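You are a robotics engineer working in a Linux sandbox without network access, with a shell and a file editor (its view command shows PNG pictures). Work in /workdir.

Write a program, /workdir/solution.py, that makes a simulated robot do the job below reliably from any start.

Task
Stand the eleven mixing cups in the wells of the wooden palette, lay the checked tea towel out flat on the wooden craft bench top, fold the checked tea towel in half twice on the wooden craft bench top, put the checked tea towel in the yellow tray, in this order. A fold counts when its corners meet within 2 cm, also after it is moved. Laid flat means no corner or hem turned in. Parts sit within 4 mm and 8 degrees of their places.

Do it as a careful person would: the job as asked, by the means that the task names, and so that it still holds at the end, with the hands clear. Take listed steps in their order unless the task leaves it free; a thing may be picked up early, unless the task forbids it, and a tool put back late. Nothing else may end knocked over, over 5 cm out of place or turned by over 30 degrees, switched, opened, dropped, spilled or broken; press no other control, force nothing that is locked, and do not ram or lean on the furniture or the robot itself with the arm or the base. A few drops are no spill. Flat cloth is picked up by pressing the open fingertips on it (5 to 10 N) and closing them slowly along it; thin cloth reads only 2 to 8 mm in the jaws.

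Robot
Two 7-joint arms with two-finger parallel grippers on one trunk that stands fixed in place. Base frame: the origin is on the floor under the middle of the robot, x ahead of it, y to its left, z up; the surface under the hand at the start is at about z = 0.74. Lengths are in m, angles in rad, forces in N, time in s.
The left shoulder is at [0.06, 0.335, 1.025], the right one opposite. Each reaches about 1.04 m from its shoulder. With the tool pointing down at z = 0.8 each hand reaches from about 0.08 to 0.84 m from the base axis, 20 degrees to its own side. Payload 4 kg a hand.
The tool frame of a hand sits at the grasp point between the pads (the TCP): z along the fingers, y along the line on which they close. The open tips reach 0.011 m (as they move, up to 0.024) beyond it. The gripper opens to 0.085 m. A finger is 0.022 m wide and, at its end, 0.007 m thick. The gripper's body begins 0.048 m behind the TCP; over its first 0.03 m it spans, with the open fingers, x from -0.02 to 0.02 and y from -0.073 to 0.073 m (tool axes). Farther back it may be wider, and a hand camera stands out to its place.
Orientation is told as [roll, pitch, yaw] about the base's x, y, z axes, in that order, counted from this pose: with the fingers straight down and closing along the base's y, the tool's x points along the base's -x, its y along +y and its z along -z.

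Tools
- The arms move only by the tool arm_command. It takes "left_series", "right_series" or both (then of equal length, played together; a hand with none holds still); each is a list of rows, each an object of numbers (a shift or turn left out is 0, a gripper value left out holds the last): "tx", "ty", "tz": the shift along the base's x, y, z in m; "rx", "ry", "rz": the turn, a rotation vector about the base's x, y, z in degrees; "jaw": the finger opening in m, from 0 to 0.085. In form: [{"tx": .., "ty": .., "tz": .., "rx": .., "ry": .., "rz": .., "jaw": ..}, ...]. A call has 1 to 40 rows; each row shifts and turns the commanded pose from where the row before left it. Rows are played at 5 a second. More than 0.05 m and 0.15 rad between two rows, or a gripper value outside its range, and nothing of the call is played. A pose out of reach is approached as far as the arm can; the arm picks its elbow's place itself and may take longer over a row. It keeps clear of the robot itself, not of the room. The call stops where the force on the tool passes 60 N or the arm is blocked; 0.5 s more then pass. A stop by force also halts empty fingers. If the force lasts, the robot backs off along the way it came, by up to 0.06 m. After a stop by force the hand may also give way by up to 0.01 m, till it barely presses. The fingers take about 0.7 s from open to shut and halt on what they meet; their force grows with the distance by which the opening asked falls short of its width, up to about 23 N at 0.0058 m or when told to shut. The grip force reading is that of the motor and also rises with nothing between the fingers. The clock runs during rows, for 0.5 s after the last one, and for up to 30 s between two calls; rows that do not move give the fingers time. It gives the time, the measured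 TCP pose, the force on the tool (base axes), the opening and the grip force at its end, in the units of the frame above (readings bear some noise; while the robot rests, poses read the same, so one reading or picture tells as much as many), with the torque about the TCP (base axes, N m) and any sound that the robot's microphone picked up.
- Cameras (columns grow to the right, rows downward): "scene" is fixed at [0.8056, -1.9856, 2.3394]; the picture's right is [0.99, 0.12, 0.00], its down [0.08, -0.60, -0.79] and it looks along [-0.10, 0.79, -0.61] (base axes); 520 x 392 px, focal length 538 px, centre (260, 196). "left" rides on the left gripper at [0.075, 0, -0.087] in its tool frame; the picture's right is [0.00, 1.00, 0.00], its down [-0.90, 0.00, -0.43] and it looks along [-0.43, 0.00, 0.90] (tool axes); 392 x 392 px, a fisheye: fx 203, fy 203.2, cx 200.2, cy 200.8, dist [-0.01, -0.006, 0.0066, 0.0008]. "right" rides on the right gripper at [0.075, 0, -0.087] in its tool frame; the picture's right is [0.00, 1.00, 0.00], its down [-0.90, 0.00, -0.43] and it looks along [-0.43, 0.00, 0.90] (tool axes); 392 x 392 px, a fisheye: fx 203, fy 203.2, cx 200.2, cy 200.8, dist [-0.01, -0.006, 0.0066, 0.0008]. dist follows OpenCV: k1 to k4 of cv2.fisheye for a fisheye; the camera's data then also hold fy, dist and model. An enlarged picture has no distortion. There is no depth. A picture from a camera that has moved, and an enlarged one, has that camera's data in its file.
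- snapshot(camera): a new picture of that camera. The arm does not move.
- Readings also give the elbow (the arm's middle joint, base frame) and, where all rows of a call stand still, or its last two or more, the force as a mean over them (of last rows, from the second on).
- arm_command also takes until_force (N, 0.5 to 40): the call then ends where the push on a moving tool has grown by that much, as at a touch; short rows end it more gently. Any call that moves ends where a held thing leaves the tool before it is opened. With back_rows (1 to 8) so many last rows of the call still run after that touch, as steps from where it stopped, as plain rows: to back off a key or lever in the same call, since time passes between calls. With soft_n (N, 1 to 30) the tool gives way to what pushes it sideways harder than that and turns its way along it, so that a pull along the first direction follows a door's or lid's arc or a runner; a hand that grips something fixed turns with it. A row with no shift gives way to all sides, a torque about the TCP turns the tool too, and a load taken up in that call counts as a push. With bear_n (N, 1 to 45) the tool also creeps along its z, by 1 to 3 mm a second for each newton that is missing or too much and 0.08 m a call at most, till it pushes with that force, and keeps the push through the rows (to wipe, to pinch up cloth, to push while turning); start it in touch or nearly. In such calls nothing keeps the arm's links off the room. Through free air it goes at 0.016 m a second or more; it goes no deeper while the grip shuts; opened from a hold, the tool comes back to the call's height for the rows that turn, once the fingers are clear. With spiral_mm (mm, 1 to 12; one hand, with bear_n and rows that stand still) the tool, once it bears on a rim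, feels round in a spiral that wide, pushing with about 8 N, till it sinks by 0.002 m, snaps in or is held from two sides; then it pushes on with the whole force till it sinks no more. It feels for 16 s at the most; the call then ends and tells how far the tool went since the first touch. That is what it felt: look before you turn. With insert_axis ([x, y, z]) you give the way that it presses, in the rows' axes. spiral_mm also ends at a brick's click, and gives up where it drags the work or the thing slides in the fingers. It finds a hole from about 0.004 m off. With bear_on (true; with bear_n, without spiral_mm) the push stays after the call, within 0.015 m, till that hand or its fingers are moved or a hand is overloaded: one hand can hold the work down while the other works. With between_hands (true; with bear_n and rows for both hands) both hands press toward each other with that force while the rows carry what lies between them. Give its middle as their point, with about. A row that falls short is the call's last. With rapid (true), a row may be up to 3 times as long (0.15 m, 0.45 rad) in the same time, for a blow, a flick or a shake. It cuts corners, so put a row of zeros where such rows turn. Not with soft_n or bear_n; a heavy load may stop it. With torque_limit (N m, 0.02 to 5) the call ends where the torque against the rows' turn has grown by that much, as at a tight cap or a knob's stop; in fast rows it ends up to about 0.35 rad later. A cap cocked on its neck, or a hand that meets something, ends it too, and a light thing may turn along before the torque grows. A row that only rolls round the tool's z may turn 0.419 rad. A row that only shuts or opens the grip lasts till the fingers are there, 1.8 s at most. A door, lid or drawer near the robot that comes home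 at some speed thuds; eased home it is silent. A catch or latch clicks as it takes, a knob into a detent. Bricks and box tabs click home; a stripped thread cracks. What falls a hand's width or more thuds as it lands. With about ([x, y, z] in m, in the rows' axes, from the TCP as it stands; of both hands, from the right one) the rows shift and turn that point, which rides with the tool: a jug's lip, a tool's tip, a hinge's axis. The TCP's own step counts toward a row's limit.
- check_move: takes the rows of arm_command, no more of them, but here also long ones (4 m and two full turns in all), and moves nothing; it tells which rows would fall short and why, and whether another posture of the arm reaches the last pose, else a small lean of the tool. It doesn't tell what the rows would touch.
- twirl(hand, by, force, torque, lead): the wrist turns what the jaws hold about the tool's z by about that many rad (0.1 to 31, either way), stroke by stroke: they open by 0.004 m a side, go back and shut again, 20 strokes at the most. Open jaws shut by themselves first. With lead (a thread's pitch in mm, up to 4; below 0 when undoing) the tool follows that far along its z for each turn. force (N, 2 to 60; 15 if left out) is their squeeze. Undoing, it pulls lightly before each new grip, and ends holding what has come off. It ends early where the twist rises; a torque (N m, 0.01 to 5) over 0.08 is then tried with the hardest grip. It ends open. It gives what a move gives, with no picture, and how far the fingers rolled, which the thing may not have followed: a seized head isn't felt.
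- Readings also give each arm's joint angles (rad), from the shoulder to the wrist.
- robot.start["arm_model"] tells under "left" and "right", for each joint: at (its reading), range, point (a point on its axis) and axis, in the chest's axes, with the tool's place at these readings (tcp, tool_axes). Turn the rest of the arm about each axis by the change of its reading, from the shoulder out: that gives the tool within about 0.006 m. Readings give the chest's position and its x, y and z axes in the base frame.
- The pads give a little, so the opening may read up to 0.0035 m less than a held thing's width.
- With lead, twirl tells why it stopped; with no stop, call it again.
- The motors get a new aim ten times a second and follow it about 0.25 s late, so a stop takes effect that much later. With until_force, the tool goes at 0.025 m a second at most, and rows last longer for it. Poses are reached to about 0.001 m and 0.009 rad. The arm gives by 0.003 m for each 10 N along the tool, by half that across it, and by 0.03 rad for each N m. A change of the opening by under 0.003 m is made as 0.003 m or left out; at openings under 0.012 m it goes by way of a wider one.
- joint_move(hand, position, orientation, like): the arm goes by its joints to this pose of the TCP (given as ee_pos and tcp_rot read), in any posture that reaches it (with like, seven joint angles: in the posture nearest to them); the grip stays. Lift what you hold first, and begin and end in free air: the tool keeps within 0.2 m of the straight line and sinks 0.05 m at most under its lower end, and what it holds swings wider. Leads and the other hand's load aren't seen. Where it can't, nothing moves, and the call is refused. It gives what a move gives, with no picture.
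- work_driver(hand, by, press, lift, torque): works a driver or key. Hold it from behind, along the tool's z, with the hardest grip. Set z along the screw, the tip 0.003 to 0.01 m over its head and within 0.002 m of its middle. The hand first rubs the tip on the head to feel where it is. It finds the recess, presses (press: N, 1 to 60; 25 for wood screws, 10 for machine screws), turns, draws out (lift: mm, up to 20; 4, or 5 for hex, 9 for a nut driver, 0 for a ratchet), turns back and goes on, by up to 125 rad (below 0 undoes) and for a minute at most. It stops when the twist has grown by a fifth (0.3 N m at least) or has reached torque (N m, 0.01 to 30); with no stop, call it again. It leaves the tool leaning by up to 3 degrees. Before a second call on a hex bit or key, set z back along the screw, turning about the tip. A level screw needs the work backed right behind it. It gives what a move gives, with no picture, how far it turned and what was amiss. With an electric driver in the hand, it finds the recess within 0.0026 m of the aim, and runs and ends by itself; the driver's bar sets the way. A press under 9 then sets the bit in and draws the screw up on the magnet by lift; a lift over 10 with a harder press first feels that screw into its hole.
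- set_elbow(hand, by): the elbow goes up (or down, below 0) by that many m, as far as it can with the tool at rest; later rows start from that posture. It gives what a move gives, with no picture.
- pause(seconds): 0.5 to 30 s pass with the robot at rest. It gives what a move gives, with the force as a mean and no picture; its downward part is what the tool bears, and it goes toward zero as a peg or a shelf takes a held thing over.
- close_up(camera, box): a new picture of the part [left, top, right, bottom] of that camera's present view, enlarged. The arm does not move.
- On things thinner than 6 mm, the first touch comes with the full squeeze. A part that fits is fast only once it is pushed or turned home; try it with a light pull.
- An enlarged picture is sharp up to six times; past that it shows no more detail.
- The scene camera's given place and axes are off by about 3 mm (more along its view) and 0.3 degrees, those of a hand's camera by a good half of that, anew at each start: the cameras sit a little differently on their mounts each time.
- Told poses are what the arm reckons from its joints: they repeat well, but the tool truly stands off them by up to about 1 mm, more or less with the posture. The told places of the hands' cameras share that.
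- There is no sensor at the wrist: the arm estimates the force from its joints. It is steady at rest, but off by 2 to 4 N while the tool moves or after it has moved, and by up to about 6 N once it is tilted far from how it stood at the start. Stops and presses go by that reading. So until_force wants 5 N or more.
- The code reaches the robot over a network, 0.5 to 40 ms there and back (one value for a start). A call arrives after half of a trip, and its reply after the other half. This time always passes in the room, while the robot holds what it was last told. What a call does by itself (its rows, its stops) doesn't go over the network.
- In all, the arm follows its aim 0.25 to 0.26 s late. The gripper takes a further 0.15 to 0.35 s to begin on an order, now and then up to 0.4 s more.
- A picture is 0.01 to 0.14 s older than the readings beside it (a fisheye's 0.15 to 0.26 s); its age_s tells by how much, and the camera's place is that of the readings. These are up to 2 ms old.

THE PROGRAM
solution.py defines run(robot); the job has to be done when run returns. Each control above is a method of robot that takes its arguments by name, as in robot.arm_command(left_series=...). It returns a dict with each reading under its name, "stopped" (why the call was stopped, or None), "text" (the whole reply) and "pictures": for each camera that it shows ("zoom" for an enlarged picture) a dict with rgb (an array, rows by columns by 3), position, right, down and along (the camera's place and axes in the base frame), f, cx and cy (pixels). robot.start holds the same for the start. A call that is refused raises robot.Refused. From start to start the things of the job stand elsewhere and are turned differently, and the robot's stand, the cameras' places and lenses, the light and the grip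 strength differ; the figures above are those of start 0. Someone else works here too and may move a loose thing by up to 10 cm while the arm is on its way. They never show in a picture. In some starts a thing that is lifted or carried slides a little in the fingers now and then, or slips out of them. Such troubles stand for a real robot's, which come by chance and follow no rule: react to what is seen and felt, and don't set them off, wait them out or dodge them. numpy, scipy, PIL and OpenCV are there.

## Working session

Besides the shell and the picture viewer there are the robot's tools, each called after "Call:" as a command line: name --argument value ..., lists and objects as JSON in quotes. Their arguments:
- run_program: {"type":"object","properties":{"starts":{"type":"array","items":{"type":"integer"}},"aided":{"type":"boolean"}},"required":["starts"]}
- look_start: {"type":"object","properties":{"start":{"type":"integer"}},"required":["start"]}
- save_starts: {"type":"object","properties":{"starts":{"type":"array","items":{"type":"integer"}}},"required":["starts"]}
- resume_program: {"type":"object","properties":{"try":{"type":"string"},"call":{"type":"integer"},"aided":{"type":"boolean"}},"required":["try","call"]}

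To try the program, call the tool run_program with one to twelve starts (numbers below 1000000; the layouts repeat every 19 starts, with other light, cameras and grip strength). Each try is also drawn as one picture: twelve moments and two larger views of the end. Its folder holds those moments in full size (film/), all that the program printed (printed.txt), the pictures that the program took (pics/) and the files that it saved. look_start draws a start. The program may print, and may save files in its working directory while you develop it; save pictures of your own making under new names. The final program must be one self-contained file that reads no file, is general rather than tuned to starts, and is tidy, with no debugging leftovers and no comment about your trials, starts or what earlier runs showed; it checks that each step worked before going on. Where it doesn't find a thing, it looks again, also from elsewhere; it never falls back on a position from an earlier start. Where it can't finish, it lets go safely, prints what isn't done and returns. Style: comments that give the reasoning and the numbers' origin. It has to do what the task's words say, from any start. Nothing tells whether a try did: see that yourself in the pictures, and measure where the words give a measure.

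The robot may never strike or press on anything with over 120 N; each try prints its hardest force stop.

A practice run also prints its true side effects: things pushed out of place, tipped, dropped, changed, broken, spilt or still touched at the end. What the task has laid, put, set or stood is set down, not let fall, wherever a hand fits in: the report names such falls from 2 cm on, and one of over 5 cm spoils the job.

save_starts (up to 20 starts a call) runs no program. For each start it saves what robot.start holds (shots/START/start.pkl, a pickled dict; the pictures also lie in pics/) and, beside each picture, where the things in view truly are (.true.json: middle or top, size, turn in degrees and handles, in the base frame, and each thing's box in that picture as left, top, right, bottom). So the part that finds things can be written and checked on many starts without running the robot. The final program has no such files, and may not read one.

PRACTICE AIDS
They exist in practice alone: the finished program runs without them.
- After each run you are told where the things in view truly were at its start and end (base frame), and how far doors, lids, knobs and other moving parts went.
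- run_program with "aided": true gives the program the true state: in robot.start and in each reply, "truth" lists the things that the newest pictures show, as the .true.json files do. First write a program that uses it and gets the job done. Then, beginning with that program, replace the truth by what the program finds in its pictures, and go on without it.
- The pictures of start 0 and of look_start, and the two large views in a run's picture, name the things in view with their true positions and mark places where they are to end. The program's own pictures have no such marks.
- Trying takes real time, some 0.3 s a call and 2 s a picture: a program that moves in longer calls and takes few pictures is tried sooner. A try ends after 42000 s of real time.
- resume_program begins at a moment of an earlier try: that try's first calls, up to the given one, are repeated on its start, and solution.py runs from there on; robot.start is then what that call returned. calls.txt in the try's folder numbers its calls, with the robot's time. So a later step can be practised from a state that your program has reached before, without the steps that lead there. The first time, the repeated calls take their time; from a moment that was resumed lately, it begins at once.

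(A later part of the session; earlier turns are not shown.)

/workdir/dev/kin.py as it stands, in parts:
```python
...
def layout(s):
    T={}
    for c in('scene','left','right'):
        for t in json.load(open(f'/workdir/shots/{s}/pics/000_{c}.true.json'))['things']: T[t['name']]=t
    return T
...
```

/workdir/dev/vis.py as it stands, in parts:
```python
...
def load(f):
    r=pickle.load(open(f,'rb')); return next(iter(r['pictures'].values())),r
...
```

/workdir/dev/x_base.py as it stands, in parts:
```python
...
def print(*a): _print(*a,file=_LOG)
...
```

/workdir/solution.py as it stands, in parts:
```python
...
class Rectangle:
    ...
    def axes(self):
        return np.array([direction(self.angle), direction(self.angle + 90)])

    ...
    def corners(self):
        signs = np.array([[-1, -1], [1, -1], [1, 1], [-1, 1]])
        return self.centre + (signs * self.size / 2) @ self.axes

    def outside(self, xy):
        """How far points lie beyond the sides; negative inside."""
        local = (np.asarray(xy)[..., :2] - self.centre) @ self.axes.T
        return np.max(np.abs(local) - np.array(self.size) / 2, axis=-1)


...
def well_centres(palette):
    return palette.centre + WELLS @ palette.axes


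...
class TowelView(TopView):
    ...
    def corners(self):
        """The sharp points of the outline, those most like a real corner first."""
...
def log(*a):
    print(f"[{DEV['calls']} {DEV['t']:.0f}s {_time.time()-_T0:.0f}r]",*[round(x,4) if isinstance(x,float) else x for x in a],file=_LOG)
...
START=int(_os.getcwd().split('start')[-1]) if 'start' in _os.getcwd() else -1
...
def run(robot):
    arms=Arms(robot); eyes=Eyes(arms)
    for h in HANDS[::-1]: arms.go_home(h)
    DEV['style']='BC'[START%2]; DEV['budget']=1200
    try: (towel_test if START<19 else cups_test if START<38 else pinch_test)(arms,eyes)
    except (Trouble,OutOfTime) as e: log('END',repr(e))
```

```bash
cd /workdir; cat > dev/mock.py <<'E'
# smoke test: python3 dev/mock.py START [flat|heap]  (runs /workdir/solution.py on a crude kinematic mock)
import sys,os,pickle,numpy as np,cv2,shutil
from scipy.spatial.transform import Rotation as Rot
sys.path[:0]=['/workdir','/workdir/dev']; import kin,json
S=int(sys.argv[1]); MODE=sys.argv[2] if len(sys.argv)>2 else 'heap'
d=f'/tmp/mock_start{S}'; shutil.rmtree(d,ignore_errors=True); os.makedirs(d); os.chdir(d)
import solution as so
T=kin.layout(S%19); B=np.array(T['cup board']['centre'][:2]); R0=np.diag([-1.,1,-1])
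class Robot:
    class Refused(Exception): pass
    def __init__(s):
        s.start=pickle.load(open(f'/workdir/shots/{S%19}/start.pkl','rb')); s.t=0; s.lays=0
        s.p={h:np.array(s.start[h+'_ee_pos']) for h in so.HANDS}; s.R={h:R0.copy() for h in so.HANDS}; s.w={h:0.085 for h in so.HANDS}; s.held={h:None for h in so.HANDS}
        s.tray=so.Rectangle(np.array(T['towel tray']['top'][:2]),T['towel tray']['yaw']+90,(0.27,0.22))
        s.cups=[dict(t,centre=np.array(t['centre'])) for t in json.load(open(f'/workdir/shots/{S%19}/pics/000_scene.true.json'))['things'] if 'mixing' in t['name']]
        s.stage=dict(heap=0,flat=3)[MODE]
    def towel(s):
        m=np.array([max(B[0]-0.16,0.38)+0.1434,B[1]+0.39]); L,W=0.3824,0.2868
        return [so.Rectangle(m,40,(0.16,0.13)),so.Rectangle(m,40,(0.25,0.2)),so.Rectangle(m,0,(L,W)),so.Rectangle(m,92,(L,W)),so.Rectangle(m-[W/4,0],92,(L,W/2)),so.Rectangle(m-[W/4,L/4],92,(L/2,W/2)),so.Rectangle(s.tray.centre,s.tray.angle,(L/2,W/2))][min(s.stage,6)]
    def truth(s): return [dict(c,centre=c['centre'].tolist()) for c in s.cups]+[dict(name='wooden palette',centre=[B[0]+0.09,B[1],0.758],yaw=-90)]
    def read(s):
        r=dict(t=s.t,stopped=None,text='',pictures={})
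        for h in so.HANDS: r.update({h+'_ee_pos':s.p[h].tolist(),h+'_tcp_rot':Rot.from_matrix(s.R[h]@R0.T).as_euler('xyz').tolist(),h+'_gripper_width':s.w[h],h+'_wrist_force':[0,0,0]})
        return r
    def pause(s,seconds): assert 0.5<=seconds<=30; s.t+=seconds; return s.read()
    def check_move(s,**k): json.dumps(k); return dict(stopped=None)
    def joint_move(s,hand,position,orientation,like=None): s.p[hand]=np.array(position); s.R[hand]=Rot.from_euler('xyz',orientation).as_matrix()@R0; s.t+=7; return s.read()
    def arm_command(s,**k):
        json.dumps(k); m=3 if k.get('rapid') else 1; n={len(v) for q,v in k.items() if 'series' in q}; assert len(n)==1 and 1<=max(n)<=40; s.t+=0.5+0.2*max(n); rel=False
        for h in so.HANDS:
            for r in k.get(h+'_series',[]):
                dp=np.array([r.get(q,0) for q in('tx','ty','tz')]); dr=np.radians([r.get(q,0) for q in('rx','ry','rz')])
                assert np.linalg.norm(dp)<=0.05*m and np.linalg.norm(dr)<=0.15*m,r
                s.p[h]=s.p[h]+dp; s.R[h]=Rot.from_rotvec(dr).as_matrix()@s.R[h]; g=s.p[h]+s.R[h][:,2]*0.016
                if s.held[h]=='tray': s.tray.centre=s.tray.centre+dp[:2]
                elif isinstance(s.held[h],dict): s.held[h]['centre']=g-[0,0,0.005]
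                if 'jaw' in r:
                    assert 0<=r['jaw']<=0.085
                    c=min(s.cups,key=lambda c:np.linalg.norm(c['centre']-g))
                    if s.held[h] is None:
                        s.w[h]=r['jaw']
                        if r['jaw']<0.033 and np.linalg.norm(c['centre']-g)<0.012: s.held[h]=c; s.w[h]=0.033
                        elif r['jaw']<0.002 and g[2]<0.77: s.held[h]='tray' if abs(s.tray.outside(g))<0.01 else 'cloth'; s.w[h]=0.003
                    elif r['jaw']>s.w[h]:
                        if isinstance(s.held[h],dict): s.held[h]['tilt']=0
                        rel|=s.held[h]=='cloth'; s.held[h]=None; s.w[h]=r['jaw']
        s.stage+=rel
        return s.read()
    def render(s,h,xy,**cam):
        A=s.R[h]@np.array([[0,1,0],[-0.903,0,-0.43],[-0.43,0,0.903]]).T; e=s.p[h]+s.R[h]@[0.075,0,-0.087]; D=xy@A.T
        at=lambda z: e[:2]+D[...,:2]*((z-e[2])/np.minimum(D[...,2],-1e-6))[...,None]
        im=np.zeros(D.shape)+[70,68,75]; P=at(0.74); im[(P[...,0]>B[0]-0.21)&(P[...,1]<B[1]+1.02)]=[200,175,132]
        im[so.Rectangle(B,0,(0.35,0.27)).outside(at(0.751))<0]=[70,100,82]; im[s.tray.outside(at(0.764))<0]=[200,160,30]
        tw=s.towel(); P=at(0.742); U=(P-tw.corners[0])@tw.axes.T; m=tw.outside(P)<0; im[m]=np.array([[185,180,170],[175,144,136],[140,60,57]])[((U%0.0478)<0.012).sum(-1)][m]
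        pal=so.Rectangle(B+[0.09,0],90,(0.21,0.148)); P=at(0.765); im[pal.outside(P)<0]=[215,165,105]
        for w in so.well_centres(pal): im[np.linalg.norm(P-w,axis=-1)<0.017]=[160,120,75]
        for c in s.cups:
            if c['centre'][2]+0.03<e[2]: r=np.linalg.norm(at(c['centre'][2]+0.013)-c['centre'][:2],axis=-1); im[r<0.017]=[205,200,192]; im[r<0.0147]=[140,136,130]
        im=cv2.GaussianBlur(im,(0,0),0.7)+np.random.normal(0,1,im.shape)
        return dict(cam,rgb=np.uint8(im),position=e,right=A[:,0],down=A[:,1],along=A[:,2])
    def snapshot(s,camera):
        u,v=np.meshgrid((np.arange(392)-200)/203,(np.arange(392)-200)/203); r=np.hypot(u,v)+1e-9
        return dict(stopped=None,truth=s.truth(),pictures={camera:s.render(camera,np.dstack([u/r*np.sin(r),v/r*np.sin(r),np.cos(r)]),f=203,fy=203,cx=200,cy=200,dist=[0,0,0,0],model='fisheye')})
    def close_up(s,camera,box):
        json.dumps(box); q=(np.array([[box[i],box[j]] for i in(0,2) for j in(1,3)])-200)/203; r=np.linalg.norm(q,axis=1)[:,None]; q=q/r*np.tan(np.minimum(r,1.2))
        f=392/np.ptp(q,axis=0).max(); cx,cy=196-f*(q.max(0)+q.min(0))/2; u,v=np.meshgrid((np.arange(392)-cx)/f,(np.arange(392)-cy)/f)
        return dict(stopped=None,truth=s.truth(),pictures={'zoom':s.render(camera,np.dstack([u,v,u*0+1]),f=f,cx=cx,cy=cy)})
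r=Robot(); so.run(r); print('mock time',r.t); os.system(f'cut -c1-170 log.txt | tail -n {os.environ.get("N",25)}')
E
N=12 timeout 250 python3 dev/mock.py 19; N=40 timeout 250 python3 dev/mock.py 0
```

```text
[6 15s 1r] green board Rectangle(centre=array([ 0.5595, -0.33  ]), angle=0.0, size=(0.348, 0.267))
[8 15s 1r] green board Rectangle(centre=array([ 0.5595, -0.33  ]), angle=0.0, size=(0.348, 0.267))
[11 18s 2r] yellow tray Rectangle(centre=array([0.603 , 0.2605]), angle=4.853096008300781, size=(0.2620242004394531, 0.22220518493652344))
[13 18s 2r] yellow tray Rectangle(centre=array([0.6081, 0.2608]), angle=5.042450904846191, size=(0.2725148010253906, 0.222107666015625))
[23 27s 3r] yellow tray Rectangle(centre=array([0.608 , 0.4365]), angle=5.000644207000732, size=(0.2723904724121094, 0.2221636199951172))
[29 29s 4r] look [([0.524, -0.041], 2, 0.05), ([0.645, 0.06], 2, 0.15)]
[29 29s 4r] == unravel
[34 36s 5r] pinched [('right', array([ 0.5216, -0.0118]), 0.003, array([0, 0, 0]), 0.7676150714416512)]
[35 37s 5r]   lifted [0.003]
[43 46s 7r] look [([0.524, -0.041], 2, 0.05), ([0.645, 0.06], 2, 0.16), ([0.443, 0.058], 0, 0.44)]
[47 52s 7r] pinched [('left', array([0.6163, 0.0677]), 0.003, array([0, 0, 0]), 0.7676150714416512)]
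[48 53s 7r]   lifted [0.003]
[49 56s 7r]   before stretch 0.3433 [0 0 0] [0 0 0]
[50 59s 7r]   stretched 0.478 [0 0 0] [0 0 0]
[60 67s 9r] look [([0.512, -0.097], 2, 0.05), ([0.704, 0.064], 2, 0.07), ([0.383, 0.057], 2, 0.14), ([0.575, 0.218], 2, 0.14)]
[64 73s 9r] pinched [('right', array([ 0.5096, -0.0675]), 0.003, array([0, 0, 0]), 0.7676150714416512)]
[65 74s 9r]   lifted [0.003]
[66 77s 9r]   before stretch 0.3678 [0 0 0] [0 0 0]
[67 80s 9r]   stretched 0.478 [0 0 0] [0 0 0]
[77 89s 11r] look [([0.735, 0.203], 0, 0.03), ([0.735, -0.084], 1, 0.04), ([0.356, 0.202], 0, 0.36), ([0.356, -0.082], 1, 0.36)]
[78 89s 11r] == by hem
[81 95s 11r] pinched [('left', array([0.7106, 0.1865]), 0.003, array([0, 0, 0]), 0.7676150714416512), ('right', array([ 0.7106, -0.0665]), 0.003, array([0, 0, 0]), 0.7676
[82 96s 11r]   lifted [0.003, 0.003]
[83 99s 11r]   before stretch 0.238 [0 0 0] [0 0 0]
[84 104s 11r]   stretched 0.478 [0 0 0] [0 0 0]
[94 112s 13r] look [([0.394, 0.246], 0, 0.04), ([0.407, -0.136], 1, 0.04), ([0.68, 0.256], 1, 0.05), ([0.693, -0.126], 2, 0.05)]
[94 112s 13r] sides [0.2866 0.3822 0.2867 0.3823]
[94 112s 13r] FLAT
[97 119s 13r] pinched [('left', array([0.6566, 0.2382]), 0.003, array([0, 0, 0]), 0.7676150714416512), ('right', array([ 0.6688, -0.1098]), 0.003, array([0, 0, 0]), 0.767
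[98 119s 13r]   lifted [0.003, 0.003]
[109 126s 16r] look [([0.393, 0.248], 0, 0.04), ([0.407, -0.134], 1, 0.04), ([0.537, 0.253], 1, 0.05), ([0.55, -0.128], 2, 0.05)]
[109 126s 16r] strip Rectangle(centre=array([0.4717, 0.06  ]), angle=-87.97523474693298, size=(0.38239239501953126, 0.14376876831054688))
[112 133s 16r] pinched [('left', array([0.4658, 0.2271]), 0.003, array([0, 0, 0]), 0.7676150714416512)]
[113 133s 16r]   lifted [0.003]
[123 142s 18r] look [([0.397, 0.057], 0, 0.04), ([0.403, -0.134], 1, 0.04), ([0.54, 0.062], 1, 0.05), ([0.547, -0.129], 2, 0.05)]
mock time 141.69999999999996Traceback (most recent call last):
  File "/workdir/dev/mock.py", line 68, in <module>
    r=Robot(); so.run(r); print('mock time',r.t); os.system(f'cut -c1-170 log.txt | tail -n {os.environ.get("N",25)}')
               ~~~~~~^^^
  File "/workdir/solution.py", line 1338, in run
    try: (towel_test if START<19 else cups_test if START<38 else pinch_test)(arms,eyes)
         ~~~~~~~~~~~~~~~~~~~~~~~~~~~~~~~~~~~~~~~~~~~~~~~~~~~~~~~~~~~~~~~~~~~^^^^^^^^^^^
  File "/workdir/solution.py", line 1307, in cups_test
    else: H.set_on_board(g)
          ~~~~~~~~~~~~~~^^^
  File "/workdir/solution.py", line 754, in set_on_board
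    scene_shot(self.arms, goal.cup.centre, 0.2)  # DEV
    ~~~~~~~~~~^^^^^^^^^^^^^^^^^^^^^^^^^^^^^^^^^
  File "/workdir/solution.py", line 1250, in scene_shot
    rep=arms.call('close_up',camera='scene',box=[float(x) for x in(max(0,u-w*1.3),max(0,v-w),min(520,u+w*1.3),min(392,v+w))])
  File "/workdir/solution.py", line 163, in call
    reply = getattr(self.robot, control)(**arguments)
  File "/workdir/dev/mock.py", line 67, in close_up
    return dict(stopped=None,truth=s.truth(),pictures={'zoom':s.render(camera,np.dstack([u,v,u*0+1]),f=f,cx=cx,cy=cy)})
                                                              ~~~~~~~~^^^^^^^^^^^^^^^^^^^^^^^^^^^^^^^^^^^^^^^^^^^^^^^
  File "/workdir/dev/mock.py", line 50, in render
    A=s.R[h]@np.array([[0,1,0],[-0.903,0,-0.43],[-0.43,0,0.903]]).T; e=s.p[h]+s.R[h]@[0.075,0,-0.087]; D=xy@A.T
      ~~~^^^
KeyError: 'scene'
```

```bash
cd /workdir; sed -i "s/        json.dumps(box); q=/        camera=camera.replace('scene','left'); json.dumps(box); q=/" dev/mock.py; N=1000 timeout 250 python3 dev/mock.py 35 | grep -v "in hand\|holds\|END\|inserted"; N=1000 timeout 250 python3 dev/mock.py 26 | grep -B4 "set down\|TROUBLE"| grep -v "in hand\|holds"; for s in 8 13 16; do N=100 python3 dev/mock.py $s | grep "TROUBLE\|END\|mock"; done; N=3 timeout 20 python3 dev/mock.py 40; tail -n 3 /tmp/mock_start40/log.txt
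```

```text
[7 15s 1r] green board Rectangle(centre=array([ 0.4095, -0.4298]), angle=0.0, size=(0.348, 0.2685))
[9 16s 1r] green board Rectangle(centre=array([ 0.4095, -0.4305]), angle=0.0, size=(0.348, 0.2685))
[15 18s 3r] wells [  0.5     -0.43   -90.0045   0.9997] 0.9057
[21 20s 5r] wells [  0.5     -0.43   -90.0039   0.9997] 0.9061
[21 20s 5r] mount error [ 0.     -0.      0.0001]
[21 20s 5r] Rectangle(centre=array([ 0.5 , -0.43]), angle=-90.00418998299494, size=(0.21, 0.148)) {'name': 'wooden palette', 'centre': [0.5, -0.43, 0.758], 'yaw': -90}
[34 23s 8r] take CupGrip(cup=Cup(centre=array([ 0.384, -0.521,  0.764]), tilt=0.0, towards=0.0), heading=0, lean=0, righted=0.0)
[46 32s 9r] take CupGrip(cup=Cup(centre=array([ 0.38 , -0.463,  0.764]), tilt=0.0, towards=0.0), heading=0, lean=0, righted=0.0)
[58 41s 10r] take CupGrip(cup=Cup(centre=array([ 0.38 , -0.397,  0.764]), tilt=0.0, towards=0.0), heading=0, lean=0, righted=0.0)
[70 50s 11r] take CupGrip(cup=Cup(centre=array([ 0.38 , -0.331,  0.764]), tilt=0.0, towards=0.0), heading=0, lean=0, righted=0.0)
[82 59s 12r] take CupGrip(cup=Cup(centre=array([ 0.324, -0.496,  0.764]), tilt=0.0, towards=0.0), heading=-45, lean=0, righted=0.0)
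[94 68s 13r] take CupGrip(cup=Cup(centre=array([ 0.324, -0.43 ,  0.764]), tilt=0.0, towards=0.0), heading=0, lean=0, righted=0.0)
[106 78s 14r] take CupGrip(cup=Cup(centre=array([ 0.322, -0.547,  0.764]), tilt=0.0, towards=0.0), heading=0, lean=0, righted=0.0)
[118 88s 15r] take CupGrip(cup=Cup(centre=array([ 0.316, -0.333,  0.764]), tilt=0.0, towards=0.0), heading=0, lean=0, righted=0.0)
[130 98s 16r] take CupGrip(cup=Cup(centre=array([ 0.268, -0.397,  0.764]), tilt=0.0, towards=0.0), heading=0, lean=-10, righted=0.0)
[142 108s 17r] take CupGrip(cup=Cup(centre=array([ 0.247, -0.505,  0.764]), tilt=0.0, towards=0.0), heading=0, lean=-5, righted=0.0)
[154 118s 18r] take CupGrip(cup=Cup(centre=array([ 0.206, -0.328,  0.756]), tilt=87, towards=182.0), heading=2.000000000000057, lean=-25, righted=0)
[162 127s 19r]   set down CupGrip(cup=Cup(centre=array([ 0.3366, -0.3855,  0.7672]), tilt=87, towards=89.99999999999994), heading=-90.0, lean=-25, righted=0.0) [ 0.  0.  
[169 133s 20r] take CupGrip(cup=Cup(centre=array([ 0.3366, -0.3805,  0.7625]), tilt=0.0, towards=0.0), heading=0, lean=0, righted=0.0)
mock time 142.60000000000002
[120 92s 18r] take CupGrip(cup=Cup(centre=array([ 0.473, -0.281,  0.758]), tilt=31, towards=90.0), heading=90.0, lean=0, righted=31)
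[128 103s 18r]   set down CupGrip(cup=Cup(centre=array([ 0.4371, -0.4755,  0.764 ]), tilt=0, towards=-90.0), heading=-90.0, lean=31, righted=0.0) [ 0.  0.  0.  0.  0. -0.
--
[147 117s 20r] take CupGrip(cup=Cup(centre=array([ 0.345, -0.265,  0.756]), tilt=86, towards=75.0), heading=75.0, lean=-20, righted=80)
[155 128s 21r]   set down CupGrip(cup=Cup(centre=array([ 0.4371, -0.4755,  0.7655]), tilt=6, towards=-90.0), heading=-90.0, lean=60, righted=0.0) [ 0.  0.  0.  0.  0. -0.
--
[172 141s 22r] take CupGrip(cup=Cup(centre=array([ 0.306, -0.384,  0.756]), tilt=89, towards=186.0), heading=5.999999999999972, lean=-5, righted=0)
[180 149s 23r]   set down CupGrip(cup=Cup(centre=array([ 0.4371, -0.4755,  0.7667]), tilt=89, towards=90.00000000000003), heading=-90.0, lean=-5, righted=0.0) [ 0.  0.  0
--
[201 166s 25r] take CupGrip(cup=Cup(centre=array([ 0.302, -0.48 ,  0.756]), tilt=86, towards=-203.0), heading=-23.0, lean=0, righted=0)
[209 174s 26r]   set down CupGrip(cup=Cup(centre=array([ 0.4371, -0.4755,  0.7674]), tilt=86, towards=-270.0), heading=-90.0, lean=0, righted=0.0) [0. 0. 0. 0. 0. 0.] [0 
mock time 142.69999999999996
mock time 142.1
mock time 141.7
[99 88s 13r]   lifted [0.003]
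[100 89s 13r] RESULT D 0.03 ok 0.003
[105 94s 14r] END Trouble('the towel is not in sight')
mock time 94.19999999999997
[99 88s 13r]   lifted [0.003]
[100 89s 13r] RESULT D 0.03 ok 0.003
[105 94s 14r] END Trouble('the towel is not in sight')
```

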